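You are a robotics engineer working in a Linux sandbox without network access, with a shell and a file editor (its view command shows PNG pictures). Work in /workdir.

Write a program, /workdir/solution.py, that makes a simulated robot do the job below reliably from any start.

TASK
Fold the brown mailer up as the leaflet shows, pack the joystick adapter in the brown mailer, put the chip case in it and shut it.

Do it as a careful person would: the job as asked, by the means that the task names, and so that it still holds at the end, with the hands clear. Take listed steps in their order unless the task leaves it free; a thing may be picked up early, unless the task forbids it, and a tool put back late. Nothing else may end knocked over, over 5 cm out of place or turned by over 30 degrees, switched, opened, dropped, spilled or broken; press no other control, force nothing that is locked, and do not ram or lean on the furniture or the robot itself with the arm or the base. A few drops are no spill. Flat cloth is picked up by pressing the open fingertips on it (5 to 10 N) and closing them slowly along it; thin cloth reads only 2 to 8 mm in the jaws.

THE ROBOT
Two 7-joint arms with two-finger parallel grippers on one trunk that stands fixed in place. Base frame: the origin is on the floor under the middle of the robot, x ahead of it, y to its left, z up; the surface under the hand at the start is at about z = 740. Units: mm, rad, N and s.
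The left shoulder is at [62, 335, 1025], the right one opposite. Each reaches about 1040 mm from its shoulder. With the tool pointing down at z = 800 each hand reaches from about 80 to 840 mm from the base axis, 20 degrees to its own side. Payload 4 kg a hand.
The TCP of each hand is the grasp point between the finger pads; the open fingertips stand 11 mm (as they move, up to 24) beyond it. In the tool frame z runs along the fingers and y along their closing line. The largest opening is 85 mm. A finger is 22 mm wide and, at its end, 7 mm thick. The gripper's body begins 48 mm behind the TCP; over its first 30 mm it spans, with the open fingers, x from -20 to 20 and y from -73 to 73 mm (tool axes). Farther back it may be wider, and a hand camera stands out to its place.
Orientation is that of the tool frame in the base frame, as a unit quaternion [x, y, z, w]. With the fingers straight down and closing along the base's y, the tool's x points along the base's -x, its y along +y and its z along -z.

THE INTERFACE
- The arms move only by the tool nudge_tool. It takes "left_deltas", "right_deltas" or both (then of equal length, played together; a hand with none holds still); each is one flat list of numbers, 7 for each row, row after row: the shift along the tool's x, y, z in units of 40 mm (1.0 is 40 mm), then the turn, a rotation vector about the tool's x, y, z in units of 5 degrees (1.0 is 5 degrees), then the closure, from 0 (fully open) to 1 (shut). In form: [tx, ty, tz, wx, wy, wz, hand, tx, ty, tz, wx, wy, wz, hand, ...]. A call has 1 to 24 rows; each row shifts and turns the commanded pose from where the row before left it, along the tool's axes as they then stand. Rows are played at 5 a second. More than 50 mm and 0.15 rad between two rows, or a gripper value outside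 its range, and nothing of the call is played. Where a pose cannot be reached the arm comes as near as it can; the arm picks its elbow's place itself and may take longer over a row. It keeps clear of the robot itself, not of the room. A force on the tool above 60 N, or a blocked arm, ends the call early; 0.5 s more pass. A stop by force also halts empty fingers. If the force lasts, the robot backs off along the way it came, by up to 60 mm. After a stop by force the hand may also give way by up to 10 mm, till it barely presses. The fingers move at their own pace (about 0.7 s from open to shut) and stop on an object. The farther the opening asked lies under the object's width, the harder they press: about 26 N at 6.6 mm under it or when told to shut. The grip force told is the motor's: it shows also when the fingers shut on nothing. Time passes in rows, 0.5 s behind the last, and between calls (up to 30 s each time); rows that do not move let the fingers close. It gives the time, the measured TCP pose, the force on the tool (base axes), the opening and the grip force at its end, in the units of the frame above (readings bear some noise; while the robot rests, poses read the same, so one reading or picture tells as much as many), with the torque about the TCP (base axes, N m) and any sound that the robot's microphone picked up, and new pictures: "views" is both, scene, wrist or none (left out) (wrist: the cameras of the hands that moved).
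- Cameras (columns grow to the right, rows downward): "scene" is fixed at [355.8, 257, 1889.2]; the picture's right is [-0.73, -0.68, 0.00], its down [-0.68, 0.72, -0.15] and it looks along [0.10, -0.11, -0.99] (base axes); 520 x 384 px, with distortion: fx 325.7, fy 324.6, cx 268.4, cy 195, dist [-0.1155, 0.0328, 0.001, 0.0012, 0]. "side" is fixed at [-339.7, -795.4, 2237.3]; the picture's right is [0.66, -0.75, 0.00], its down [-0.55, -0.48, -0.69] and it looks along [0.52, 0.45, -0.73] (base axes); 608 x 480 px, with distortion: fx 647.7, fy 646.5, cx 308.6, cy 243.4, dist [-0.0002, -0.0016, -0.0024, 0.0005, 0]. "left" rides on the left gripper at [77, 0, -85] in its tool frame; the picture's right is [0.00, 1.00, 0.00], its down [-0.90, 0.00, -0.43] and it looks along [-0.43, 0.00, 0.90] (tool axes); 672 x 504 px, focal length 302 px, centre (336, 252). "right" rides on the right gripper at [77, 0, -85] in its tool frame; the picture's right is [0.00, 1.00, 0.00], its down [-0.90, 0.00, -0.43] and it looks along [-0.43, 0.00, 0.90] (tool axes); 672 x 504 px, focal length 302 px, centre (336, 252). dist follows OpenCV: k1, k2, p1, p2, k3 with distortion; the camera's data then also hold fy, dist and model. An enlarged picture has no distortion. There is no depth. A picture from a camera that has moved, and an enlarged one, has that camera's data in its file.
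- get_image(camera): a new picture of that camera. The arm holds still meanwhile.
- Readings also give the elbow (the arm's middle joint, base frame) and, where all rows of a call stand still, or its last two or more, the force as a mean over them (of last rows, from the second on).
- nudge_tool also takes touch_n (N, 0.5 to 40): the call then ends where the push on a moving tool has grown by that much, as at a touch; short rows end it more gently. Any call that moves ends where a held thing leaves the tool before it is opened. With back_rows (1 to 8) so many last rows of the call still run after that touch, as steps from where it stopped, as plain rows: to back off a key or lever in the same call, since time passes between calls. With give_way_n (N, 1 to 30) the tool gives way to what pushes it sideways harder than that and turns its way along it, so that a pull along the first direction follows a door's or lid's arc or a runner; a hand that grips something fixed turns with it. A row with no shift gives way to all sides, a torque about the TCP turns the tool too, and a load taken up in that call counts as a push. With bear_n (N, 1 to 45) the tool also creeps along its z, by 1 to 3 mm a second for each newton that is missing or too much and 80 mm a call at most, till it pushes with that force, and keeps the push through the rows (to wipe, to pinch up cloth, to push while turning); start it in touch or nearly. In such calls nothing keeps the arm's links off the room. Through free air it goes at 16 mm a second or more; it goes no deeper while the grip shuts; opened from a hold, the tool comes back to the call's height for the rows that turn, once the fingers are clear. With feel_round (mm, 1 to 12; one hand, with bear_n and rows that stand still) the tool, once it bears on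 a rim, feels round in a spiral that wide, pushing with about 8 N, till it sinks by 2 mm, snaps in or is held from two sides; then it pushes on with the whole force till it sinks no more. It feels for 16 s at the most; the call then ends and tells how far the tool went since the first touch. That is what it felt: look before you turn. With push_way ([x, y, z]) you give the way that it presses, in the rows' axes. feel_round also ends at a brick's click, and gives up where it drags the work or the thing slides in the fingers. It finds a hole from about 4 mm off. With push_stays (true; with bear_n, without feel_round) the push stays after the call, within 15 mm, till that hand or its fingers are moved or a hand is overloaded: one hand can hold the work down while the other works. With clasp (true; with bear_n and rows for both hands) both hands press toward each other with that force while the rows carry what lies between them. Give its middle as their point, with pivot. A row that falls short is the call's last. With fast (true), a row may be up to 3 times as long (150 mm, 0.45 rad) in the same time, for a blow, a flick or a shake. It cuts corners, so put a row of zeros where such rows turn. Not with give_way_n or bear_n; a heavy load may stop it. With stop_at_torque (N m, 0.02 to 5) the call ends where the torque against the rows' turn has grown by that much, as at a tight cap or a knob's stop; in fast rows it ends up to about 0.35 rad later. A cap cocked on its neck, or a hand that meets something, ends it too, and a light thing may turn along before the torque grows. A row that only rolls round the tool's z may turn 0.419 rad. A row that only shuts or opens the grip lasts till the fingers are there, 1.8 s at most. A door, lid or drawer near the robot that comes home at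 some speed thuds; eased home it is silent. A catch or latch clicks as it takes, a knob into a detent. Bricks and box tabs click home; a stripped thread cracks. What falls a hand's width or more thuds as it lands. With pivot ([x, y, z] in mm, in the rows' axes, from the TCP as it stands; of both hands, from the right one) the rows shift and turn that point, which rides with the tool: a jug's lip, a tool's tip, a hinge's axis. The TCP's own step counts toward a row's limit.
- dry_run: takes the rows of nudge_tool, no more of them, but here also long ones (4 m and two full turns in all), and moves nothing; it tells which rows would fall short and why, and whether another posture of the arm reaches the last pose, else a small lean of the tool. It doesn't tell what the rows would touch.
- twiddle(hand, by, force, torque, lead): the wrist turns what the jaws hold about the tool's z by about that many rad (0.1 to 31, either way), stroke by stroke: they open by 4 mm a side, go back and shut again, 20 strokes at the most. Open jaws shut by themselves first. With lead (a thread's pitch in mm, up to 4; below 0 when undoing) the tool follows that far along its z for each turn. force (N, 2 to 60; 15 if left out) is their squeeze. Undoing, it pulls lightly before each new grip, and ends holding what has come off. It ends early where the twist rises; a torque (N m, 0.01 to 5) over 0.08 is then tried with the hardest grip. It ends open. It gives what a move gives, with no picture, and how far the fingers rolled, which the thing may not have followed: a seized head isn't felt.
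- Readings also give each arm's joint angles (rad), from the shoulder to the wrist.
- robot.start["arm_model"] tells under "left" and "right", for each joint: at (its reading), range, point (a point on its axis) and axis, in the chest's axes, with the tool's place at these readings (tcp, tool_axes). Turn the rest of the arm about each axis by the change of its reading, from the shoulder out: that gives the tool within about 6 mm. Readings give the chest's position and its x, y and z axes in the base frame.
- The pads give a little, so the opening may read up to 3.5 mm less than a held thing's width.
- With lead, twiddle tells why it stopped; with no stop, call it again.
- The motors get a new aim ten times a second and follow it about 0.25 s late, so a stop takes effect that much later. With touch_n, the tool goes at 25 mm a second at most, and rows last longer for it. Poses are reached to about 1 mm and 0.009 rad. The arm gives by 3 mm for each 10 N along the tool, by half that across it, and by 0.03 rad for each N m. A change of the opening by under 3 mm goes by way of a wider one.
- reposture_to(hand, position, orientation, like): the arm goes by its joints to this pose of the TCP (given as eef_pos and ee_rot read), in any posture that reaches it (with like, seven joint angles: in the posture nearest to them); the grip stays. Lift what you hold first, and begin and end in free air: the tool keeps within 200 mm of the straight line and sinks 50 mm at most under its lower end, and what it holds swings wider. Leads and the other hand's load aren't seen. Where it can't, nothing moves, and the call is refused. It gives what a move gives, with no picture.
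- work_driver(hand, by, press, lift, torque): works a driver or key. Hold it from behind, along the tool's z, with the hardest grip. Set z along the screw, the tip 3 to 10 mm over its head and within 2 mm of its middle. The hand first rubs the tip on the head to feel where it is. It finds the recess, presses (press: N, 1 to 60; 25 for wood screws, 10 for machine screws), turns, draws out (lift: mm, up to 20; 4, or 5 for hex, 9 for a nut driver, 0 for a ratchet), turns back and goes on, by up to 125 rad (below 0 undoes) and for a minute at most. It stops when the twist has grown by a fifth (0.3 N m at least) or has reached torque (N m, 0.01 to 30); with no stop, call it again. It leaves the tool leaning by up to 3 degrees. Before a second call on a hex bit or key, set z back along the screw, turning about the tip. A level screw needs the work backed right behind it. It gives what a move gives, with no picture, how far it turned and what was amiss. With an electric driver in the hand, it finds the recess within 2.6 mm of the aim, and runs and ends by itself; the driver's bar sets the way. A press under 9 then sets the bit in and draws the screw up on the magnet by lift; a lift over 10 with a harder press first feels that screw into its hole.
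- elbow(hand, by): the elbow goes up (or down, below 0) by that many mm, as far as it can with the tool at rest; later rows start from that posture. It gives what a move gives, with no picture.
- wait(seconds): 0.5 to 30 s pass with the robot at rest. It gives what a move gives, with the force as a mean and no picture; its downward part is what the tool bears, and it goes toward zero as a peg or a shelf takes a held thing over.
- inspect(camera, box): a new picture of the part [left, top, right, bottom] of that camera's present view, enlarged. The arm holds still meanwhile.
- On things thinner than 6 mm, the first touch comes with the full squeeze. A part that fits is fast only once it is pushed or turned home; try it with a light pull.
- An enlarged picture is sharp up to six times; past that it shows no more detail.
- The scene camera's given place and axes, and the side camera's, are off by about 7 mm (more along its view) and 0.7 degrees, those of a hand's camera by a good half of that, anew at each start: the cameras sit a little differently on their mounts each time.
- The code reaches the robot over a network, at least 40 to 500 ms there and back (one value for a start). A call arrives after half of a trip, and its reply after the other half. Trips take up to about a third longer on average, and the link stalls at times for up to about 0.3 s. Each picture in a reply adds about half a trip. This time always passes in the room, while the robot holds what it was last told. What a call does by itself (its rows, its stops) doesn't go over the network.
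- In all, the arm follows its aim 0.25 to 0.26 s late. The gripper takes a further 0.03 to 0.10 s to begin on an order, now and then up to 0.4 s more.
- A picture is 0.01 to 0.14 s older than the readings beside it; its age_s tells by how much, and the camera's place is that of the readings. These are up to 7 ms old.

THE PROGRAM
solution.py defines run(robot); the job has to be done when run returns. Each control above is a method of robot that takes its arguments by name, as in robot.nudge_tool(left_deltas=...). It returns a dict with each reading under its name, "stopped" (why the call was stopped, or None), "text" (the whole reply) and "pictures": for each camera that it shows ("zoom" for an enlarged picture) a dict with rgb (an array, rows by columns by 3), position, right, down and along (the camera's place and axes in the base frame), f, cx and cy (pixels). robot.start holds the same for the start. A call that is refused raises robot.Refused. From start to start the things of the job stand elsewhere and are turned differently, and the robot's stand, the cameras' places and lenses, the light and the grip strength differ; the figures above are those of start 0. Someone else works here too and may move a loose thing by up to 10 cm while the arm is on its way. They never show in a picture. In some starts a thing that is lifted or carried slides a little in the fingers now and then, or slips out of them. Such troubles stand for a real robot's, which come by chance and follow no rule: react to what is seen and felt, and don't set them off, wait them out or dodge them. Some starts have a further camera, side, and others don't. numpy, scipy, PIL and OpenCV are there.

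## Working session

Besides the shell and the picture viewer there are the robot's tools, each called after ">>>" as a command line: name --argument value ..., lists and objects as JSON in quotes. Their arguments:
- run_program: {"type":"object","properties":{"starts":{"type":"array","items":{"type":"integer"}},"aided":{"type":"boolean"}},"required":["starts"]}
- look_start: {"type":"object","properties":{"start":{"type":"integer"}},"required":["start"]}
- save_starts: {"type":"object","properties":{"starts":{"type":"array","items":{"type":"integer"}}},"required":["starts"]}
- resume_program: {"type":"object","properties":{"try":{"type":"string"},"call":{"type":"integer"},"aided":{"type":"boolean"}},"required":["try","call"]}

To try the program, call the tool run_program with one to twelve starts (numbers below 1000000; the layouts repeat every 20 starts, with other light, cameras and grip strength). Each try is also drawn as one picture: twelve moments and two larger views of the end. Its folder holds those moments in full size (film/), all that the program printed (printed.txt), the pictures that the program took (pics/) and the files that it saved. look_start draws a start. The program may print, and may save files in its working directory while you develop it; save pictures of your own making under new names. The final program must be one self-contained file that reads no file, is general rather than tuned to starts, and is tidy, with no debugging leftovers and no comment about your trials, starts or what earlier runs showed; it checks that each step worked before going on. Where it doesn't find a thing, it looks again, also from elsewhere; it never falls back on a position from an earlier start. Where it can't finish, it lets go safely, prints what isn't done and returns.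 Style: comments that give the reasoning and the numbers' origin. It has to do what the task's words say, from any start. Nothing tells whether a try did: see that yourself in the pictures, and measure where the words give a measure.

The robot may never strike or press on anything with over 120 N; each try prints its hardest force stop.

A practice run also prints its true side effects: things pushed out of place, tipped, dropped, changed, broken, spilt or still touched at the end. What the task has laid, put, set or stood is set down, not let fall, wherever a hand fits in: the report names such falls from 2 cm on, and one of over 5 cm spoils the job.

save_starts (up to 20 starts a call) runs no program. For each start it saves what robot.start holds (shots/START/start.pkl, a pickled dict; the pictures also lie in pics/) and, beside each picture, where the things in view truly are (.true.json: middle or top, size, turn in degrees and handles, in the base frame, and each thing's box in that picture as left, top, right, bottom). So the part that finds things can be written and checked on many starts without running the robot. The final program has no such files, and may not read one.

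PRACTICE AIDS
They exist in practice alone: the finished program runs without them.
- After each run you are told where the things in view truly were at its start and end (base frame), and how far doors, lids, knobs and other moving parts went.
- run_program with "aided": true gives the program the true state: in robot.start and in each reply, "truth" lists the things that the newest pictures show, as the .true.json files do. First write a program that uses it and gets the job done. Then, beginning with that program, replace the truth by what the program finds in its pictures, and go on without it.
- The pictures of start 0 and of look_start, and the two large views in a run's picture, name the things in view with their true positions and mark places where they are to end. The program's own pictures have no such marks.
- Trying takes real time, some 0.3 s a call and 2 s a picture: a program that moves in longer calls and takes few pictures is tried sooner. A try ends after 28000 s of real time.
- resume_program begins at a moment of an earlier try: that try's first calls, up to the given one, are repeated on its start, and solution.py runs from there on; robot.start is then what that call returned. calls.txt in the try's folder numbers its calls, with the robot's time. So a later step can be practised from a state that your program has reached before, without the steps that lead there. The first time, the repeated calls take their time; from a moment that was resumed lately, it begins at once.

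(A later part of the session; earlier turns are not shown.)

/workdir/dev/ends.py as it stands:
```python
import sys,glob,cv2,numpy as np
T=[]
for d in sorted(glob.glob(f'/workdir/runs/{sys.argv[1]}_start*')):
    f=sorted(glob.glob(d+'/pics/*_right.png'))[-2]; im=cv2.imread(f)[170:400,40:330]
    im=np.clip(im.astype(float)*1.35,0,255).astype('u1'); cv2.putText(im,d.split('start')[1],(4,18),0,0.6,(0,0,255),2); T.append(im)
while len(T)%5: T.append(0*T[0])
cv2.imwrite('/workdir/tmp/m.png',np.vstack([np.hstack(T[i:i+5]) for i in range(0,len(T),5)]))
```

View /workdir/tmp/m.png

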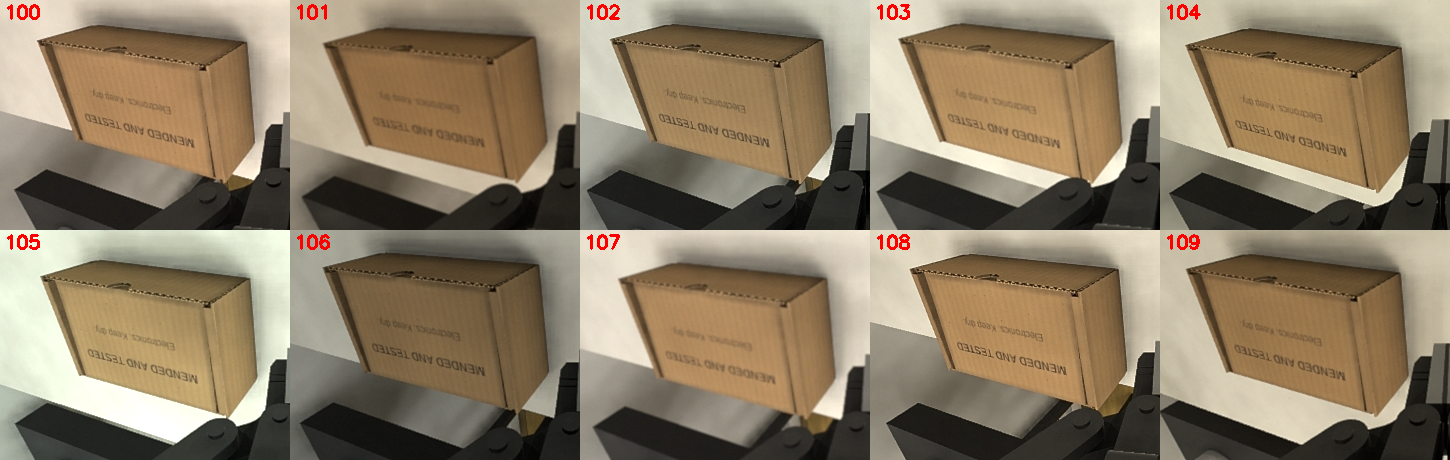

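```bash
cd /workdir; md5sum solution.py
```

```text
00c6dfc129bc9555a5e7da853bd05e46  solution.py
```

>>> run_program --starts '[110,111,112,113,114,115,116,117,118,119]' --aided false

```text
start 110: the program ran to its end; ended at 654 s after 349 calls; force stops 0; side effects: none; picture: runs/065_start110/film.png
truly, at the start (base frame, mm): brown mailer middle [453.0, 212.0, 741.0], turned -72.0 degrees; joystick adapter middle [646.0, 471.0, 748.0], turned 82.0 degrees; brown mailer inside top [457.0, 213.0, 743.0], turned -72.0 degrees; chip case middle [389.0, -63.0, 748.0], turned -138.0 degrees; brown mailer left inner wall middle [393.0, 393.0, 741.0], turned to 0.0 degrees (shut 90.0, open 0.0); brown mailer left wall top middle [403.0, 362.0, 741.0], turned to 0.0 degrees (shut 90.0, open 0.0); brown mailer left back ear middle [498.0, 348.0, 741.0], turned to 0.0 degrees (shut 90.0, open 0.0); brown mailer right front ear middle [408.0, 76.0, 741.0], turned to -0.0 degrees (shut 90.0, open 0.0); brown mailer left outer wall middle [414.0, 330.0, 741.0], turned to -0.0 degrees (shut 90.0, open 0.0); brown mailer left lid wing middle [584.0, 366.0, 741.0], turned to 0.0 degrees (shut 90.0, open 0.0); brown mailer right outer wall middle [492.0, 94.0, 741.0], turned to -0.0 degrees (shut 90.0, open 0.0); brown mailer right wall top middle [503.0, 62.0, 741.0], turned to 0.0 degrees (shut 90.0, open 0.0); brown mailer right inner wall middle [513.0, 31.0, 741.0], turned to 0.0 degrees (shut 90.0, open 0.0); brown mailer front wall middle [371.0, 185.0, 741.0], turned to 0.0 degrees (shut 90.0, open 0.0); brown mailer left front ear middle [335.0, 294.0, 741.0], turned to -0.0 degrees (shut 90.0, open 0.0); brown mailer back wall middle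 [536.0, 239.0, 741.0], turned to -0.0 degrees (shut 90.0, open 0.0)
truly, at the end (base frame, mm): brown mailer middle [483.0, -9.0, 741.0], turned 91.0 degrees; joystick adapter middle [486.0, 21.0, 751.0], turned 90.0 degrees; brown mailer inside top [479.0, -9.0, 743.0], turned 91.0 degrees; chip case middle [485.0, -39.0, 751.0], turned -89.0 degrees; brown mailer left wall top middle [485.0, -100.0, 803.0], turned to 86.1 degrees (shut 90.0, open 0.0); brown mailer right wall top middle [481.0, 81.0, 803.0], turned to 81.1 degrees (shut 90.0, open 0.0); brown mailer left front ear middle [517.0, -99.0, 771.0], turned to 89.5 degrees (shut 90.0, open 0.0); brown mailer right front ear middle [513.0, 81.0, 771.0], turned to 89.5 degrees (shut 90.0, open 0.0); brown mailer left outer wall middle [485.0, -103.0, 772.0], turned to 89.6 degrees (shut 90.0, open 0.0); brown mailer left inner wall middle [485.0, -96.0, 773.0], turned to 93.2 degrees (shut 90.0, open 0.0); brown mailer left lid wing middle [484.0, -91.0, 778.0], turned to 91.1 degrees (shut 90.0, open 0.0); brown mailer right outer wall middle [481.0, 84.0, 772.0], turned to 89.6 degrees (shut 90.0, open 0.0); brown mailer right inner wall middle [481.0, 77.0, 774.0], turned to 98.1 degrees (shut 90.0, open 0.0); brown mailer right lid wing middle [481.0, 72.0, 778.0], turned to 90.9 degrees (shut 90.0, open 0.0); brown mailer left back ear middle [454.0, -100.0, 770.0], turned to 89.5 degrees (shut 90.0, open 0.0); brown mailer right back ear middle [450.0, 80.0, 770.0], turned to 89.5 degrees (shut 90.0, open 0.0)
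truly, parts that move: brown mailer left inner wall turns from 90 (shut) to 0 (open) degrees: 0 at the start, 0 to 114.7 on the way, 93.2 at the end; brown mailer left wall top turns from 90 (shut) to 0 (open) degrees: 0 at the start, 0 to 99.5 on the way, 86.1 at the end; brown mailer left back ear turns from 90 (shut) to 0 (open) degrees: 0 at the start, -52.1 to 167 on the way, 89.5 at the end; brown mailer right front ear turns from 90 (shut) to 0 (open) degrees: -0 at the start, -23.6 to 164.9 on the way, 89.5 at the end; brown mailer left outer wall turns from 90 (shut) to 0 (open) degrees: -0 at the start, -0 to 90.5 on the way, 89.6 at the end; brown mailer left lid wing turns from 90 (shut) to 0 (open) degrees: 0 at the start, 0 to 163 on the way, 91.1 at the end; brown mailer right outer wall turns from 90 (shut) to 0 (open) degrees: -0 at the start, -0 to 90.4 on the way, 89.6 at the end; brown mailer right wall top turns from 90 (shut) to 0 (open) degrees: 0 at the start, 0 to 99.1 on the way, 81.1 at the end
The mailer is folded, packed and shut.

start 111: the program ran to its end; ended at 648 s after 335 calls; force stops 0; side effects: none; picture: runs/065_start111/film.png
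truly, at the start (base frame, mm): brown mailer middle [563.0, 175.0, 741.0], turned -88.0 degrees; joystick adapter middle [786.0, 423.0, 748.0], turned 94.0 degrees; brown mailer inside top [567.0, 175.0, 743.0], turned -88.0 degrees; chip case middle [609.0, -160.0, 748.0], turned -170.0 degrees; brown mailer left inner wall middle [558.0, 366.0, 741.0], turned to 0.0 degrees (shut 90.0, open 0.0); brown mailer right front ear middle [481.0, 58.0, 741.0], turned to -0.0 degrees (shut 90.0, open 0.0); brown mailer right inner wall middle [568.0, -16.0, 741.0], turned to 0.0 degrees (shut 90.0, open 0.0); brown mailer left wall top middle [558.0, 333.0, 741.0], turned to 0.0 degrees (shut 90.0, open 0.0); brown mailer right wall top middle [567.0, 17.0, 741.0], turned to 0.0 degrees (shut 90.0, open 0.0); brown mailer left front ear middle [474.0, 287.0, 741.0], turned to -0.0 degrees (shut 90.0, open 0.0); brown mailer left outer wall middle [559.0, 299.0, 741.0], turned to -0.0 degrees (shut 90.0, open 0.0); brown mailer right outer wall middle [566.0, 51.0, 741.0], turned to -0.0 degrees (shut 90.0, open 0.0); brown mailer left back ear middle [645.0, 292.0, 741.0], turned to 0.0 degrees (shut 90.0, open 0.0); brown mailer front wall middle [476.0, 172.0, 741.0], turned to 0.0 degrees (shut 90.0, open 0.0); brown mailer right back ear middle [652.0, 62.0, 741.0], turned to 0.0 degrees (shut 90.0, open 0.0); brown mailer left lid wing middle [733.0, 284.0, 741.0], turned to 0.0 degrees (shut 90.0, open 0.0)
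truly, at the end (base frame, mm): brown mailer middle [497.0, -9.0, 741.0], turned 90.0 degrees; joystick adapter middle [499.0, 19.0, 751.0], turned 89.0 degrees; brown mailer inside top [493.0, -9.0, 743.0], turned 90.0 degrees; chip case middle [501.0, -38.0, 751.0], turned 89.0 degrees; brown mailer left wall top middle [497.0, -99.0, 803.0], turned to 82.0 degrees (shut 90.0, open 0.0); brown mailer right wall top middle [497.0, 82.0, 803.0], turned to 82.9 degrees (shut 90.0, open 0.0); brown mailer left front ear middle [529.0, -99.0, 771.0], turned to 89.5 degrees (shut 90.0, open 0.0); brown mailer right front ear middle [529.0, 81.0, 771.0], turned to 89.5 degrees (shut 90.0, open 0.0); brown mailer left outer wall middle [497.0, -102.0, 772.0], turned to 89.6 degrees (shut 90.0, open 0.0); brown mailer right outer wall middle [497.0, 85.0, 772.0], turned to 89.6 degrees (shut 90.0, open 0.0); brown mailer left inner wall middle [497.0, -95.0, 773.0], turned to 97.3 degrees (shut 90.0, open 0.0); brown mailer left lid wing middle [496.0, -90.0, 778.0], turned to 90.8 degrees (shut 90.0, open 0.0); brown mailer right inner wall middle [497.0, 78.0, 773.0], turned to 96.4 degrees (shut 90.0, open 0.0); brown mailer right lid wing middle [497.0, 71.0, 778.0], turned to 96.6 degrees (shut 90.0, open 0.0); brown mailer left back ear middle [466.0, -99.0, 770.0], turned to 89.5 degrees (shut 90.0, open 0.0); brown mailer right back ear middle [466.0, 82.0, 770.0], turned to 89.5 degrees (shut 90.0, open 0.0)
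truly, parts that move: brown mailer left inner wall turns from 90 (shut) to 0 (open) degrees: 0 at the start, 0 to 113.1 on the way, 97.3 at the end; brown mailer right front ear turns from 90 (shut) to 0 (open) degrees: -0 at the start, -17.9 to 164.9 on the way, 89.5 at the end; brown mailer right inner wall turns from 90 (shut) to 0 (open) degrees: 0 at the start, 0 to 110.8 on the way, 96.4 at the end; brown mailer left wall top turns from 90 (shut) to 0 (open) degrees: 0 at the start, 0 to 98.3 on the way, 82 at the end; brown mailer right wall top turns from 90 (shut) to 0 (open) degrees: 0 at the start, 0 to 99.1 on the way, 82.9 at the end; brown mailer left front ear turns from 90 (shut) to 0 (open) degrees: -0 at the start, -17.9 to 162.8 on the way, 89.5 at the end; brown mailer left outer wall turns from 90 (shut) to 0 (open) degrees: -0 at the start, -0 to 90.4 on the way, 89.6 at the end; brown mailer right outer wall turns from 90 (shut) to 0 (open) degrees: -0 at the start, -0 to 90.5 on the way, 89.6 at the end
The mailer is folded, packed and shut.

start 112: the program ran to its end; ended at 833 s after 360 calls; force stops 0; side effects: none; picture: runs/065_start112/film.png
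truly, at the start (base frame, mm): brown mailer middle [479.0, 192.0, 741.0], turned -82.0 degrees; joystick adapter middle [473.0, 473.0, 748.0], turned 98.0 degrees; brown mailer inside top [483.0, 193.0, 743.0], turned -82.0 degrees; chip case middle [622.0, -39.0, 748.0], turned -52.0 degrees; teal club t-shirt middle [618.0, -507.0, 766.0]; brown mailer left inner wall middle [453.0, 382.0, 741.0], turned to 0.0 degrees (shut 90.0, open 0.0); brown mailer left wall top middle [458.0, 349.0, 741.0], turned to 0.0 degrees (shut 90.0, open 0.0); brown mailer left outer wall middle [462.0, 315.0, 741.0], turned to -0.0 degrees (shut 90.0, open 0.0); brown mailer left front ear middle [378.0, 295.0, 741.0], turned to -0.0 degrees (shut 90.0, open 0.0); brown mailer left back ear middle [548.0, 317.0, 741.0], turned to 0.0 degrees (shut 90.0, open 0.0); folded club t-shirt middle [527.0, -863.0, 771.0], turned -89.0 degrees; brown mailer left lid wing middle [636.0, 319.0, 741.0], turned to 0.0 degrees (shut 90.0, open 0.0); folded club t-shirt middle [535.0, -858.0, 750.0], turned -91.0 degrees; brown mailer front wall middle [393.0, 181.0, 741.0], turned to 0.0 degrees (shut 90.0, open 0.0); brown mailer back wall middle [565.0, 204.0, 741.0], turned to -0.0 degrees (shut 90.0, open 0.0)
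truly, at the end (base frame, mm): brown mailer middle [481.0, -11.0, 741.0], turned 90.0 degrees; joystick adapter middle [483.0, 19.0, 751.0], turned 89.0 degrees; brown mailer inside top [477.0, -11.0, 743.0], turned 90.0 degrees; chip case middle [479.0, -39.0, 751.0], turned -90.0 degrees; brown mailer left wall top middle [481.0, -101.0, 803.0], turned to 84.7 degrees (shut 90.0, open 0.0); brown mailer right wall top middle [482.0, 79.0, 803.0], turned to 82.1 degrees (shut 90.0, open 0.0); brown mailer left front ear middle [513.0, -102.0, 771.0], turned to 89.5 degrees (shut 90.0, open 0.0); brown mailer right front ear middle [514.0, 79.0, 771.0], turned to 89.5 degrees (shut 90.0, open 0.0); brown mailer left outer wall middle [481.0, -105.0, 772.0], turned to 89.6 degrees (shut 90.0, open 0.0); brown mailer right outer wall middle [482.0, 82.0, 772.0], turned to 89.6 degrees (shut 90.0, open 0.0); brown mailer left lid wing middle [480.0, -93.0, 778.0], turned to 90.0 degrees (shut 90.0, open 0.0); brown mailer left inner wall middle [481.0, -98.0, 773.0], turned to 94.6 degrees (shut 90.0, open 0.0); brown mailer right inner wall middle [482.0, 75.0, 773.0], turned to 97.2 degrees (shut 90.0, open 0.0); brown mailer right lid wing middle [482.0, 70.0, 778.0], turned to 91.6 degrees (shut 90.0, open 0.0); brown mailer left back ear middle [450.0, -101.0, 770.0], turned to 89.5 degrees (shut 90.0, open 0.0); brown mailer right back ear middle [451.0, 79.0, 770.0], turned to 89.5 degrees (shut 90.0, open 0.0)
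truly, parts that move: brown mailer left inner wall turns from 90 (shut) to 0 (open) degrees: 0 at the start, 0 to 110.6 on the way, 94.6 at the end; brown mailer left wall top turns from 90 (shut) to 0 (open) degrees: 0 at the start, 0 to 99.4 on the way, 84.7 at the end; brown mailer left outer wall turns from 90 (shut) to 0 (open) degrees: -0 at the start, -0 to 90.4 on the way, 89.6 at the end; brown mailer left front ear turns from 90 (shut) to 0 (open) degrees: -0 at the start, -26.7 to 166.1 on the way, 89.5 at the end; brown mailer left back ear turns from 90 (shut) to 0 (open) degrees: 0 at the start, -53.4 to 161.7 on the way, 89.5 at the end; brown mailer left lid wing turns from 90 (shut) to 0 (open) degrees: 0 at the start, 0 to 159.8 on the way, 90 at the end; brown mailer front wall turns from 90 (shut) to 0 (open) degrees: 0 at the start, 0 to 146 on the way, 89.1 at the end; brown mailer back wall turns from 90 (shut) to 0 (open) degrees: -0 at the start, -0 to 153.3 on the way, 91.3 at the end
The mailer is folded, packed and shut.

start 113: the program ran to its end; ended at 761 s after 370 calls; force stops 0; side effects: none; picture: runs/065_start113/film.png
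truly, at the start (base frame, mm): brown mailer middle [469.0, 41.0, 741.0], turned 33.0 degrees; joystick adapter middle [519.0, 412.0, 748.0], turned 4.0 degrees; brown mailer inside top [466.0, 45.0, 743.0], turned 33.0 degrees; chip case middle [474.0, -206.0, 748.0], turned -108.0 degrees; brown mailer right lid wing middle [461.0, 243.0, 741.0], turned to 0.0 degrees (shut 90.0, open 0.0); brown mailer right back ear middle [518.0, 176.0, 741.0], turned to 0.0 degrees (shut 90.0, open 0.0); brown mailer lid middle [374.0, 186.0, 741.0], turned to -0.0 degrees (shut 90.0, open 0.0); brown mailer back wall middle [421.0, 114.0, 741.0], turned to -0.0 degrees (shut 90.0, open 0.0); brown mailer tuck flap middle [329.0, 254.0, 741.0], turned to -0.0 degrees (shut 90.0, open 0.0); brown mailer right outer wall middle [572.0, 109.0, 741.0], turned to -0.0 degrees (shut 90.0, open 0.0); brown mailer right wall top middle [601.0, 128.0, 741.0], turned to 0.0 degrees (shut 90.0, open 0.0); brown mailer right inner wall middle [629.0, 146.0, 741.0], turned to 0.0 degrees (shut 90.0, open 0.0); brown mailer left front ear middle [419.0, -93.0, 741.0], turned to -0.0 degrees (shut 90.0, open 0.0); brown mailer front wall middle [516.0, -31.0, 741.0], turned to 0.0 degrees (shut 90.0, open 0.0); brown mailer left lid wing middle [286.0, 129.0, 741.0], turned to 0.0 degrees (shut 90.0, open 0.0); mailer leaflet middle [788.0, 164.0, 873.0], turned -86.0 degrees
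truly, at the end (base frame, mm): brown mailer middle [456.0, -10.0, 741.0], turned 90.0 degrees; joystick adapter middle [458.0, 18.0, 751.0], turned 89.0 degrees; brown mailer inside top [452.0, -10.0, 743.0], turned 90.0 degrees; chip case middle [455.0, -40.0, 751.0], turned -90.0 degrees; brown mailer left wall top middle [456.0, -100.0, 803.0], turned to 81.5 degrees (shut 90.0, open 0.0); brown mailer right wall top middle [455.0, 80.0, 803.0], turned to 80.5 degrees (shut 90.0, open 0.0); brown mailer right front ear middle [487.0, 80.0, 771.0], turned to 89.5 degrees (shut 90.0, open 0.0); brown mailer left front ear middle [488.0, -100.0, 771.0], turned to 89.5 degrees (shut 90.0, open 0.0); brown mailer left outer wall middle [456.0, -103.0, 772.0], turned to 89.6 degrees (shut 90.0, open 0.0); brown mailer right outer wall middle [455.0, 84.0, 772.0], turned to 89.6 degrees (shut 90.0, open 0.0); brown mailer left inner wall middle [456.0, -96.0, 774.0], turned to 97.8 degrees (shut 90.0, open 0.0); brown mailer left lid wing middle [456.0, -92.0, 778.0], turned to 90.2 degrees (shut 90.0, open 0.0); brown mailer right inner wall middle [455.0, 77.0, 774.0], turned to 98.7 degrees (shut 90.0, open 0.0); brown mailer right lid wing middle [455.0, 70.0, 778.0], turned to 94.4 degrees (shut 90.0, open 0.0); brown mailer left back ear middle [425.0, -100.0, 770.0], turned to 89.5 degrees (shut 90.0, open 0.0); brown mailer right back ear middle [424.0, 80.0, 770.0], turned to 89.5 degrees (shut 90.0, open 0.0)
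truly, parts that move: brown mailer right lid wing turns from 90 (shut) to 0 (open) degrees: 0 at the start, -4.4 to 168 on the way, 94.4 at the end; brown mailer right back ear turns from 90 (shut) to 0 (open) degrees: 0 at the start, -53.5 to 160.8 on the way, 89.5 at the end; brown mailer lid turns from 90 (shut) to 0 (open) degrees: -0 at the start, -30.3 to 91.2 on the way, 91.1 at the end; brown mailer back wall turns from 90 (shut) to 0 (open) degrees: -0 at the start, -0 to 153.3 on the way, 91.3 at the end; brown mailer tuck flap turns from 90 (shut) to 0 (open) degrees: -0 at the start, -0 to 119 on the way, 88.4 at the end; brown mailer right outer wall turns from 90 (shut) to 0 (open) degrees: -0 at the start, -0 to 90.4 on the way, 89.6 at the end; brown mailer right wall top turns from 90 (shut) to 0 (open) degrees: 0 at the start, 0 to 99.4 on the way, 80.5 at the end; brown mailer right inner wall turns from 90 (shut) to 0 (open) degrees: 0 at the start, 0 to 108.8 on the way, 98.7 at the end
The mailer is folded, packed and shut.

start 114: the program ran to its end; ended at 732 s after 336 calls; force stops 0; side effects: none; picture: runs/065_start114/film.png
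truly, at the start (base frame, mm): brown mailer middle [530.0, 235.0, 741.0], turned -110.0 degrees; joystick adapter middle [420.0, 449.0, 748.0], turned -75.0 degrees; brown mailer inside top [533.0, 233.0, 743.0], turned -110.0 degrees; chip case middle [552.0, -58.0, 748.0], turned -155.0 degrees; brown mailer left front ear middle [487.0, 372.0, 741.0], turned to -0.0 degrees (shut 90.0, open 0.0); brown mailer left wall top middle [583.0, 383.0, 741.0], turned to 0.0 degrees (shut 90.0, open 0.0); brown mailer left outer wall middle [571.0, 351.0, 741.0], turned to -0.0 degrees (shut 90.0, open 0.0); brown mailer left inner wall middle [594.0, 415.0, 741.0], turned to 0.0 degrees (shut 90.0, open 0.0); teal club t-shirt middle [618.0, -457.0, 766.0]; brown mailer front wall middle [448.0, 264.0, 741.0], turned to 0.0 degrees (shut 90.0, open 0.0); brown mailer left back ear middle [649.0, 314.0, 741.0], turned to 0.0 degrees (shut 90.0, open 0.0); brown mailer back wall middle [612.0, 205.0, 741.0], turned to -0.0 degrees (shut 90.0, open 0.0); brown mailer right front ear middle [410.0, 155.0, 741.0], turned to -0.0 degrees (shut 90.0, open 0.0); brown mailer left lid wing middle [728.0, 275.0, 741.0], turned to 0.0 degrees (shut 90.0, open 0.0); brown mailer right outer wall middle [488.0, 118.0, 741.0], turned to -0.0 degrees (shut 90.0, open 0.0); folded club t-shirt middle [527.0, -813.0, 771.0], turned -89.0 degrees
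truly, at the end (base frame, mm): brown mailer middle [480.0, -8.0, 741.0], turned 90.0 degrees; joystick adapter middle [478.0, 21.0, 751.0], turned -90.0 degrees; brown mailer inside top [476.0, -8.0, 743.0], turned 90.0 degrees; chip case middle [478.0, -38.0, 751.0], turned 90.0 degrees; brown mailer left wall top middle [480.0, -98.0, 803.0], turned to 80.2 degrees (shut 90.0, open 0.0); brown mailer right wall top middle [481.0, 83.0, 803.0], turned to 83.9 degrees (shut 90.0, open 0.0); brown mailer right front ear middle [513.0, 82.0, 771.0], turned to 89.5 degrees (shut 90.0, open 0.0); brown mailer left front ear middle [512.0, -98.0, 771.0], turned to 89.5 degrees (shut 90.0, open 0.0); brown mailer right outer wall middle [481.0, 86.0, 772.0], turned to 89.6 degrees (shut 90.0, open 0.0); brown mailer left outer wall middle [480.0, -101.0, 772.0], turned to 89.6 degrees (shut 90.0, open 0.0); brown mailer left inner wall middle [480.0, -94.0, 774.0], turned to 99.1 degrees (shut 90.0, open 0.0); brown mailer right inner wall middle [481.0, 79.0, 773.0], turned to 95.4 degrees (shut 90.0, open 0.0); brown mailer left lid wing middle [480.0, -90.0, 778.0], turned to 90.2 degrees (shut 90.0, open 0.0); brown mailer right lid wing middle [480.0, 74.0, 778.0], turned to 92.1 degrees (shut 90.0, open 0.0); brown mailer right back ear middle [450.0, 83.0, 770.0], turned to 89.5 degrees (shut 90.0, open 0.0); brown mailer left back ear middle [449.0, -98.0, 770.0], turned to 89.5 degrees (shut 90.0, open 0.0)
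truly, parts that move: brown mailer left front ear turns from 90 (shut) to 0 (open) degrees: -0 at the start, -18.5 to 161.1 on the way, 89.5 at the end; brown mailer left wall top turns from 90 (shut) to 0 (open) degrees: 0 at the start, 0 to 99.4 on the way, 80.2 at the end; brown mailer left outer wall turns from 90 (shut) to 0 (open) degrees: -0 at the start, -0 to 90.4 on the way, 89.6 at the end; brown mailer left inner wall turns from 90 (shut) to 0 (open) degrees: 0 at the start, 0 to 108.8 on the way, 99.1 at the end; brown mailer front wall turns from 90 (shut) to 0 (open) degrees: 0 at the start, 0 to 143.2 on the way, 89.1 at the end; brown mailer left back ear turns from 90 (shut) to 0 (open) degrees: 0 at the start, -53.1 to 161.3 on the way, 89.5 at the end; brown mailer back wall turns from 90 (shut) to 0 (open) degrees: -0 at the start, -0.1 to 153.2 on the way, 91.3 at the end; brown mailer right front ear turns from 90 (shut) to 0 (open) degrees: -0 at the start, -18.5 to 162.1 on the way, 89.5 at the end
The mailer is folded, packed and shut.

start 115: the program ran to its end; ended at 636 s after 311 calls; force stops 0; side effects: none; picture: runs/065_start115/film.png
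truly, at the start (base frame, mm): brown mailer middle [380.0, 136.0, 741.0], turned -113.0 degrees; joystick adapter middle [553.0, 405.0, 748.0], turned 142.0 degrees; brown mailer inside top [383.0, 135.0, 743.0], turned -113.0 degrees; chip case middle [325.0, -147.0, 748.0], turned 144.0 degrees; brown mailer right lid wing middle [497.0, -28.0, 741.0], turned to 0.0 degrees (shut 90.0, open 0.0); brown mailer right back ear middle [412.0, -3.0, 741.0], turned to 0.0 degrees (shut 90.0, open 0.0); brown mailer right wall top middle [317.0, -8.0, 741.0], turned to 0.0 degrees (shut 90.0, open 0.0); brown mailer right outer wall middle [330.0, 23.0, 741.0], turned to -0.0 degrees (shut 90.0, open 0.0); brown mailer lid middle [538.0, 68.0, 741.0], turned to -0.0 degrees (shut 90.0, open 0.0); brown mailer right inner wall middle [303.0, -39.0, 741.0], turned to 0.0 degrees (shut 90.0, open 0.0); brown mailer back wall middle [459.0, 102.0, 741.0], turned to -0.0 degrees (shut 90.0, open 0.0); brown mailer tuck flap middle [613.0, 35.0, 741.0], turned to -0.0 degrees (shut 90.0, open 0.0); brown mailer left inner wall middle [456.0, 312.0, 741.0], turned to 0.0 degrees (shut 90.0, open 0.0); brown mailer left front ear middle [347.0, 276.0, 741.0], turned to -0.0 degrees (shut 90.0, open 0.0); brown mailer left wall top middle [443.0, 281.0, 741.0], turned to 0.0 degrees (shut 90.0, open 0.0); brown mailer right front ear middle [255.0, 65.0, 741.0], turned to -0.0 degrees (shut 90.0, open 0.0)
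truly, at the end (base frame, mm): brown mailer middle [456.0, -7.0, 741.0], turned 90.0 degrees; joystick adapter middle [460.0, 22.0, 751.0], turned 90.0 degrees; brown mailer inside top [452.0, -7.0, 743.0], turned 90.0 degrees; chip case middle [455.0, -39.0, 751.0], turned 90.0 degrees; brown mailer left wall top middle [456.0, -98.0, 803.0], turned to 84.0 degrees (shut 90.0, open 0.0); brown mailer right wall top middle [455.0, 83.0, 803.0], turned to 83.2 degrees (shut 90.0, open 0.0); brown mailer left front ear middle [489.0, -97.0, 771.0], turned to 89.5 degrees (shut 90.0, open 0.0); brown mailer right front ear middle [487.0, 83.0, 771.0], turned to 89.5 degrees (shut 90.0, open 0.0); brown mailer left outer wall middle [456.0, -101.0, 772.0], turned to 89.6 degrees (shut 90.0, open 0.0); brown mailer right outer wall middle [455.0, 86.0, 772.0], turned to 89.6 degrees (shut 90.0, open 0.0); brown mailer left lid wing middle [456.0, -90.0, 778.0], turned to 89.3 degrees (shut 90.0, open 0.0); brown mailer left inner wall middle [456.0, -94.0, 773.0], turned to 95.3 degrees (shut 90.0, open 0.0); brown mailer right inner wall middle [455.0, 79.0, 773.0], turned to 96.1 degrees (shut 90.0, open 0.0); brown mailer right lid wing middle [455.0, 74.0, 778.0], turned to 92.4 degrees (shut 90.0, open 0.0); brown mailer left back ear middle [425.0, -98.0, 770.0], turned to 89.5 degrees (shut 90.0, open 0.0); brown mailer right back ear middle [424.0, 82.0, 770.0], turned to 89.5 degrees (shut 90.0, open 0.0)
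truly, parts that move: brown mailer right lid wing turns from 90 (shut) to 0 (open) degrees: 0 at the start, -3.8 to 165.3 on the way, 92.4 at the end; brown mailer right back ear turns from 90 (shut) to 0 (open) degrees: 0 at the start, -49.7 to 160.4 on the way, 89.5 at the end; brown mailer right wall top turns from 90 (shut) to 0 (open) degrees: 0 at the start, 0 to 98.9 on the way, 83.2 at the end; brown mailer right outer wall turns from 90 (shut) to 0 (open) degrees: -0 at the start, -0 to 90.6 on the way, 89.6 at the end; brown mailer lid turns from 90 (shut) to 0 (open) degrees: -0 at the start, -28.3 to 91.2 on the way, 91.1 at the end; brown mailer right inner wall turns from 90 (shut) to 0 (open) degrees: 0 at the start, 0 to 110.8 on the way, 96.1 at the end; brown mailer back wall turns from 90 (shut) to 0 (open) degrees: -0 at the start, -0 to 152.3 on the way, 91.3 at the end; brown mailer tuck flap turns from 90 (shut) to 0 (open) degrees: -0 at the start, -0 to 111.1 on the way, 88.4 at the end
The mailer is folded, packed and shut.

start 116: the program ran to its end; ended at 879 s after 421 calls; force stops 0; side effects: none; picture: runs/065_start116/film.png
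truly, at the start (base frame, mm): brown mailer middle [478.0, 65.0, 741.0], turned -79.0 degrees; joystick adapter middle [417.0, 369.0, 748.0], turned 88.0 degrees; brown mailer inside top [482.0, 66.0, 743.0], turned -79.0 degrees; chip case middle [435.0, -211.0, 748.0], turned 39.0 degrees; brown mailer right inner wall middle [514.0, -123.0, 741.0], turned to 0.0 degrees (shut 90.0, open 0.0); brown mailer right front ear middle [415.0, -64.0, 741.0], turned to -0.0 degrees (shut 90.0, open 0.0); brown mailer right wall top middle [508.0, -90.0, 741.0], turned to 0.0 degrees (shut 90.0, open 0.0); brown mailer right outer wall middle [501.0, -57.0, 741.0], turned to -0.0 degrees (shut 90.0, open 0.0); brown mailer left inner wall middle [442.0, 253.0, 741.0], turned to 0.0 degrees (shut 90.0, open 0.0); brown mailer left wall top middle [448.0, 220.0, 741.0], turned to 0.0 degrees (shut 90.0, open 0.0); brown mailer left back ear middle [540.0, 194.0, 741.0], turned to 0.0 degrees (shut 90.0, open 0.0); brown mailer left outer wall middle [455.0, 187.0, 741.0], turned to -0.0 degrees (shut 90.0, open 0.0); brown mailer left lid wing middle [628.0, 200.0, 741.0], turned to 0.0 degrees (shut 90.0, open 0.0); brown mailer right back ear middle [584.0, -32.0, 741.0], turned to 0.0 degrees (shut 90.0, open 0.0); brown mailer front wall middle [393.0, 49.0, 741.0], turned to 0.0 degrees (shut 90.0, open 0.0); brown mailer left front ear middle [372.0, 162.0, 741.0], turned to -0.0 degrees (shut 90.0, open 0.0)
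truly, at the end (base frame, mm): brown mailer middle [487.0, -10.0, 741.0], turned 89.0 degrees; joystick adapter middle [489.0, 21.0, 751.0], turned 88.0 degrees; brown mailer inside top [483.0, -10.0, 743.0], turned 89.0 degrees; chip case middle [487.0, -38.0, 751.0], turned 88.0 degrees; brown mailer left wall top middle [485.0, -101.0, 803.0], turned to 83.3 degrees (shut 90.0, open 0.0); brown mailer right wall top middle [489.0, 80.0, 803.0], turned to 80.7 degrees (shut 90.0, open 0.0); brown mailer left front ear middle [517.0, -101.0, 771.0], turned to 89.5 degrees (shut 90.0, open 0.0); brown mailer right front ear middle [521.0, 79.0, 771.0], turned to 89.5 degrees (shut 90.0, open 0.0); brown mailer left outer wall middle [485.0, -104.0, 772.0], turned to 89.6 degrees (shut 90.0, open 0.0); brown mailer right outer wall middle [489.0, 83.0, 772.0], turned to 89.6 degrees (shut 90.0, open 0.0); brown mailer left inner wall middle [485.0, -97.0, 773.0], turned to 96.0 degrees (shut 90.0, open 0.0); brown mailer left lid wing middle [485.0, -91.0, 778.0], turned to 93.8 degrees (shut 90.0, open 0.0); brown mailer right inner wall middle [489.0, 76.0, 774.0], turned to 98.5 degrees (shut 90.0, open 0.0); brown mailer right lid wing middle [488.0, 71.0, 778.0], turned to 92.2 degrees (shut 90.0, open 0.0); brown mailer left back ear middle [455.0, -100.0, 770.0], turned to 89.5 degrees (shut 90.0, open 0.0); brown mailer right back ear middle [458.0, 80.0, 770.0], turned to 89.5 degrees (shut 90.0, open 0.0)
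truly, parts that move: brown mailer right inner wall turns from 90 (shut) to 0 (open) degrees: 0 at the start, 0 to 108 on the way, 98.5 at the end; brown mailer right front ear turns from 90 (shut) to 0 (open) degrees: -0 at the start, -17.8 to 164.2 on the way, 89.5 at the end; brown mailer right wall top turns from 90 (shut) to 0 (open) degrees: 0 at the start, -0.1 to 99.1 on the way, 80.7 at the end; brown mailer right outer wall turns from 90 (shut) to 0 (open) degrees: -0 at the start, -0 to 90.5 on the way, 89.6 at the end; brown mailer left inner wall turns from 90 (shut) to 0 (open) degrees: 0 at the start, 0 to 110.9 on the way, 96 at the end; brown mailer left wall top turns from 90 (shut) to 0 (open) degrees: 0 at the start, 0 to 98.7 on the way, 83.3 at the end; brown mailer left back ear turns from 90 (shut) to 0 (open) degrees: 0 at the start, -54.5 to 159.8 on the way, 89.5 at the end; brown mailer left outer wall turns from 90 (shut) to 0 (open) degrees: -0 at the start, -0 to 90.4 on the way, 89.6 at the end
The mailer is folded, packed and shut.

start 117: the program ran to its end; ended at 692 s after 347 calls; force stops 0; side effects: none; picture: runs/065_start117/film.png
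truly, at the start (base frame, mm): brown mailer middle [551.0, 73.0, 741.0], turned -28.0 degrees; joystick adapter middle [457.0, 336.0, 748.0], turned -22.0 degrees; brown mailer inside top [552.0, 77.0, 743.0], turned -28.0 degrees; chip case middle [443.0, -183.0, 748.0], turned 9.0 degrees; brown mailer left back ear middle [489.0, 203.0, 741.0], turned to 0.0 degrees (shut 90.0, open 0.0); brown mailer left lid wing middle [540.0, 275.0, 741.0], turned to 0.0 degrees (shut 90.0, open 0.0); brown mailer front wall middle [510.0, -3.0, 741.0], turned to 0.0 degrees (shut 90.0, open 0.0); brown mailer left outer wall middle [441.0, 132.0, 741.0], turned to -0.0 degrees (shut 90.0, open 0.0); brown mailer left wall top middle [411.0, 147.0, 741.0], turned to 0.0 degrees (shut 90.0, open 0.0); brown mailer left inner wall middle [382.0, 163.0, 741.0], turned to 0.0 degrees (shut 90.0, open 0.0); brown mailer back wall middle [592.0, 150.0, 741.0], turned to -0.0 degrees (shut 90.0, open 0.0); brown mailer left front ear middle [409.0, 52.0, 741.0], turned to -0.0 degrees (shut 90.0, open 0.0); brown mailer lid middle [632.0, 225.0, 741.0], turned to -0.0 degrees (shut 90.0, open 0.0); brown mailer right front ear middle [612.0, -57.0, 741.0], turned to -0.0 degrees (shut 90.0, open 0.0); brown mailer tuck flap middle [670.0, 297.0, 741.0], turned to -0.0 degrees (shut 90.0, open 0.0); brown mailer right outer wall middle [660.0, 15.0, 741.0], turned to -0.0 degrees (shut 90.0, open 0.0)
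truly, at the end (base frame, mm): brown mailer middle [481.0, -11.0, 741.0], turned 90.0 degrees; joystick adapter middle [480.0, 20.0, 751.0], turned 89.0 degrees; brown mailer inside top [477.0, -11.0, 743.0], turned 90.0 degrees; chip case middle [480.0, -38.0, 751.0], turned -90.0 degrees; brown mailer left wall top middle [481.0, -101.0, 803.0], turned to 80.8 degrees (shut 90.0, open 0.0); brown mailer right wall top middle [480.0, 79.0, 803.0], turned to 80.4 degrees (shut 90.0, open 0.0); brown mailer left front ear middle [513.0, -101.0, 771.0], turned to 89.5 degrees (shut 90.0, open 0.0); brown mailer right front ear middle [512.0, 79.0, 771.0], turned to 89.5 degrees (shut 90.0, open 0.0); brown mailer left outer wall middle [481.0, -104.0, 772.0], turned to 89.6 degrees (shut 90.0, open 0.0); brown mailer right outer wall middle [480.0, 83.0, 772.0], turned to 89.6 degrees (shut 90.0, open 0.0); brown mailer left inner wall middle [481.0, -97.0, 774.0], turned to 98.5 degrees (shut 90.0, open 0.0); brown mailer left lid wing middle [480.0, -92.0, 778.0], turned to 92.6 degrees (shut 90.0, open 0.0); brown mailer right inner wall middle [480.0, 76.0, 774.0], turned to 98.8 degrees (shut 90.0, open 0.0); brown mailer right lid wing middle [480.0, 69.0, 778.0], turned to 96.8 degrees (shut 90.0, open 0.0); brown mailer left back ear middle [450.0, -101.0, 770.0], turned to 89.5 degrees (shut 90.0, open 0.0); brown mailer right back ear middle [449.0, 79.0, 770.0], turned to 89.5 degrees (shut 90.0, open 0.0)
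truly, parts that move: brown mailer left back ear turns from 90 (shut) to 0 (open) degrees: 0 at the start, -52.6 to 164.3 on the way, 89.5 at the end; brown mailer left lid wing turns from 90 (shut) to 0 (open) degrees: 0 at the start, 0 to 164.9 on the way, 92.6 at the end; brown mailer front wall turns from 90 (shut) to 0 (open) degrees: 0 at the start, 0 to 144.3 on the way, 89 at the end; brown mailer left outer wall turns from 90 (shut) to 0 (open) degrees: -0 at the start, -0 to 90.5 on the way, 89.6 at the end; brown mailer left wall top turns from 90 (shut) to 0 (open) degrees: 0 at the start, 0 to 99.1 on the way, 80.8 at the end; brown mailer left inner wall turns from 90 (shut) to 0 (open) degrees: 0 at the start, 0 to 109.6 on the way, 98.5 at the end; brown mailer back wall turns from 90 (shut) to 0 (open) degrees: -0 at the start, -0 to 153.1 on the way, 91.3 at the end; brown mailer left front ear turns from 90 (shut) to 0 (open) degrees: -0 at the start, -21.4 to 165.3 on the way, 89.5 at the end
The mailer is folded, packed and shut.

start 118: the program ran to its end; ended at 717 s after 348 calls; force stops 0; side effects: none; picture: runs/065_start118/film.png
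truly, at the start (base frame, mm): brown mailer middle [516.0, 124.0, 741.0], turned -31.0 degrees; joystick adapter middle [426.0, 334.0, 748.0], turned 156.0 degrees; brown mailer inside top [518.0, 127.0, 743.0], turned -31.0 degrees; chip case middle [544.0, -187.0, 748.0], turned -111.0 degrees; brown mailer left lid wing middle [517.0, 326.0, 741.0], turned to 0.0 degrees (shut 90.0, open 0.0); brown mailer left back ear middle [463.0, 257.0, 741.0], turned to 0.0 degrees (shut 90.0, open 0.0); brown mailer lid middle [606.0, 271.0, 741.0], turned to -0.0 degrees (shut 90.0, open 0.0); brown mailer left wall top middle [381.0, 206.0, 741.0], turned to 0.0 degrees (shut 90.0, open 0.0); brown mailer left outer wall middle [410.0, 188.0, 741.0], turned to -0.0 degrees (shut 90.0, open 0.0); brown mailer tuck flap middle [648.0, 341.0, 741.0], turned to -0.0 degrees (shut 90.0, open 0.0); brown mailer left inner wall middle [353.0, 223.0, 741.0], turned to 0.0 degrees (shut 90.0, open 0.0); brown mailer back wall middle [561.0, 198.0, 741.0], turned to -0.0 degrees (shut 90.0, open 0.0); brown mailer right front ear middle [570.0, -9.0, 741.0], turned to -0.0 degrees (shut 90.0, open 0.0); brown mailer front wall middle [471.0, 50.0, 741.0], turned to 0.0 degrees (shut 90.0, open 0.0); brown mailer right lid wing middle [695.0, 217.0, 741.0], turned to 0.0 degrees (shut 90.0, open 0.0); brown mailer left front ear middle [374.0, 110.0, 741.0], turned to -0.0 degrees (shut 90.0, open 0.0)
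truly, at the end (base frame, mm): brown mailer middle [483.0, -9.0, 741.0], turned 91.0 degrees; joystick adapter middle [478.0, 19.0, 751.0], turned -90.0 degrees; brown mailer inside top [479.0, -9.0, 743.0], turned 91.0 degrees; chip case middle [482.0, -38.0, 751.0], turned -89.0 degrees; brown mailer left wall top middle [484.0, -99.0, 803.0], turned to 81.2 degrees (shut 90.0, open 0.0); brown mailer right wall top middle [481.0, 82.0, 803.0], turned to 79.6 degrees (shut 90.0, open 0.0); brown mailer right front ear middle [513.0, 82.0, 771.0], turned to 89.5 degrees (shut 90.0, open 0.0); brown mailer left front ear middle [516.0, -98.0, 771.0], turned to 89.5 degrees (shut 90.0, open 0.0); brown mailer left outer wall middle [484.0, -102.0, 772.0], turned to 89.6 degrees (shut 90.0, open 0.0); brown mailer right outer wall middle [481.0, 85.0, 772.0], turned to 89.6 degrees (shut 90.0, open 0.0); brown mailer left inner wall middle [484.0, -95.0, 774.0], turned to 98.0 degrees (shut 90.0, open 0.0); brown mailer right inner wall middle [481.0, 78.0, 774.0], turned to 99.6 degrees (shut 90.0, open 0.0); brown mailer left lid wing middle [483.0, -90.0, 778.0], turned to 92.3 degrees (shut 90.0, open 0.0); brown mailer right lid wing middle [481.0, 72.0, 778.0], turned to 94.0 degrees (shut 90.0, open 0.0); brown mailer left back ear middle [453.0, -99.0, 770.0], turned to 89.5 degrees (shut 90.0, open 0.0); brown mailer right back ear middle [450.0, 81.0, 770.0], turned to 89.5 degrees (shut 90.0, open 0.0)
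truly, parts that move: brown mailer left lid wing turns from 90 (shut) to 0 (open) degrees: 0 at the start, 0 to 164.3 on the way, 92.3 at the end; brown mailer left back ear turns from 90 (shut) to 0 (open) degrees: 0 at the start, -51.8 to 161.7 on the way, 89.5 at the end; brown mailer lid turns from 90 (shut) to 0 (open) degrees: -0 at the start, -29.5 to 91.2 on the way, 91.1 at the end; brown mailer left wall top turns from 90 (shut) to 0 (open) degrees: 0 at the start, 0 to 98.2 on the way, 81.2 at the end; brown mailer left outer wall turns from 90 (shut) to 0 (open) degrees: -0 at the start, -0 to 90.4 on the way, 89.6 at the end; brown mailer tuck flap turns from 90 (shut) to 0 (open) degrees: -0 at the start, -0 to 113.9 on the way, 88.4 at the end; brown mailer left inner wall turns from 90 (shut) to 0 (open) degrees: 0 at the start, 0 to 109.8 on the way, 98 at the end; brown mailer back wall turns from 90 (shut) to 0 (open) degrees: -0 at the start, -0 to 152.9 on the way, 91.3 at the end
The mailer is folded, packed and shut.

start 119: the program ran to its end; ended at 679 s after 346 calls; force stops 0; side effects: none; picture: runs/065_start119/film.png
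truly, at the start (base frame, mm): brown mailer middle [461.0, 148.0, 741.0], turned -39.0 degrees; joystick adapter middle [557.0, 463.0, 748.0], turned 10.0 degrees; brown mailer inside top [464.0, 151.0, 743.0], turned -39.0 degrees; chip case middle [446.0, -108.0, 748.0], turned -109.0 degrees; brown mailer front wall middle [406.0, 81.0, 741.0], turned to 0.0 degrees (shut 90.0, open 0.0); brown mailer right front ear middle [496.0, 9.0, 741.0], turned to -0.0 degrees (shut 90.0, open 0.0); brown mailer left lid wing middle [490.0, 348.0, 741.0], turned to 0.0 degrees (shut 90.0, open 0.0); brown mailer left front ear middle [318.0, 155.0, 741.0], turned to -0.0 degrees (shut 90.0, open 0.0); brown mailer right outer wall middle [557.0, 70.0, 741.0], turned to -0.0 degrees (shut 90.0, open 0.0); brown mailer tuck flap middle [622.0, 345.0, 741.0], turned to -0.0 degrees (shut 90.0, open 0.0); brown mailer left back ear middle [426.0, 287.0, 741.0], turned to 0.0 degrees (shut 90.0, open 0.0); brown mailer lid middle [570.0, 282.0, 741.0], turned to -0.0 degrees (shut 90.0, open 0.0); brown mailer right wall top middle [583.0, 48.0, 741.0], turned to 0.0 degrees (shut 90.0, open 0.0); brown mailer left outer wall middle [365.0, 227.0, 741.0], turned to -0.0 degrees (shut 90.0, open 0.0); brown mailer right inner wall middle [609.0, 27.0, 741.0], turned to 0.0 degrees (shut 90.0, open 0.0); brown mailer left wall top middle [339.0, 248.0, 741.0], turned to 0.0 degrees (shut 90.0, open 0.0)
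truly, at the end (base frame, mm): brown mailer middle [480.0, -13.0, 741.0], turned 90.0 degrees; joystick adapter middle [483.0, 16.0, 751.0], turned 90.0 degrees; brown mailer inside top [476.0, -13.0, 743.0], turned 90.0 degrees; chip case middle [476.0, -42.0, 751.0], turned -89.0 degrees; brown mailer left wall top middle [481.0, -103.0, 803.0], turned to 80.3 degrees (shut 90.0, open 0.0); brown mailer right wall top middle [479.0, 77.0, 803.0], turned to 81.7 degrees (shut 90.0, open 0.0); brown mailer right front ear middle [511.0, 77.0, 771.0], turned to 89.5 degrees (shut 90.0, open 0.0); brown mailer left front ear middle [513.0, -103.0, 771.0], turned to 89.5 degrees (shut 90.0, open 0.0); brown mailer right outer wall middle [479.0, 80.0, 772.0], turned to 89.6 degrees (shut 90.0, open 0.0); brown mailer left outer wall middle [481.0, -107.0, 772.0], turned to 89.6 degrees (shut 90.0, open 0.0); brown mailer left inner wall middle [481.0, -100.0, 774.0], turned to 98.9 degrees (shut 90.0, open 0.0); brown mailer right inner wall middle [479.0, 73.0, 773.0], turned to 97.5 degrees (shut 90.0, open 0.0); brown mailer left lid wing middle [480.0, -95.0, 778.0], turned to 90.1 degrees (shut 90.0, open 0.0); brown mailer right lid wing middle [479.0, 67.0, 778.0], turned to 93.2 degrees (shut 90.0, open 0.0); brown mailer left back ear middle [450.0, -104.0, 770.0], turned to 89.5 degrees (shut 90.0, open 0.0); brown mailer right back ear middle [448.0, 77.0, 770.0], turned to 89.5 degrees (shut 90.0, open 0.0)
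truly, parts that move: brown mailer front wall turns from 90 (shut) to 0 (open) degrees: 0 at the start, 0 to 145.9 on the way, 89.1 at the end; brown mailer right front ear turns from 90 (shut) to 0 (open) degrees: -0 at the start, -26.6 to 164.1 on the way, 89.5 at the end; brown mailer left lid wing turns from 90 (shut) to 0 (open) degrees: 0 at the start, 0 to 161.2 on the way, 90.1 at the end; brown mailer left front ear turns from 90 (shut) to 0 (open) degrees: -0 at the start, -26.6 to 164.8 on the way, 89.5 at the end; brown mailer right outer wall turns from 90 (shut) to 0 (open) degrees: -0 at the start, -0 to 90.5 on the way, 89.6 at the end; brown mailer tuck flap turns from 90 (shut) to 0 (open) degrees: -0 at the start, -0 to 114.2 on the way, 88.4 at the end; brown mailer left back ear turns from 90 (shut) to 0 (open) degrees: 0 at the start, -53.9 to 160.2 on the way, 89.5 at the end; brown mailer lid turns from 90 (shut) to 0 (open) degrees: -0 at the start, -30.3 to 91.2 on the way, 91.1 at the end
The mailer is folded, packed and shut.
```

```bash
cd /workdir; python3 dev/ends.py 065; md5sum solution.py tmp/final_v1.py; for d in runs/064_start* runs/065_start*; do echo -n "$(basename $d | cut -c10-):$(grep -c . $d/printed.txt)/$(grep -ciE 'thud|left the tool' $d/calls.txt) "; done; echo; head -3 runs/065_start116/calls.txt | cut -c1-160
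```

```text
00c6dfc129bc9555a5e7da853bd05e46  solution.py
00c6dfc129bc9555a5e7da853bd05e46  tmp/final_v1.py
100:1/0 101:1/0 102:1/0 103:1/0 104:1/0 105:1/0 106:1/0 107:1/0 108:1/0 109:1/0 110:1/0 111:1/0 112:1/0 113:1/0 114:1/0 115:1/0 116:1/0 117:1/0 118:1/0 119:1/0 
1 1.4 s nudge_tool
2 10.1 s nudge_tool
3 12.5 s nudge_tool
```

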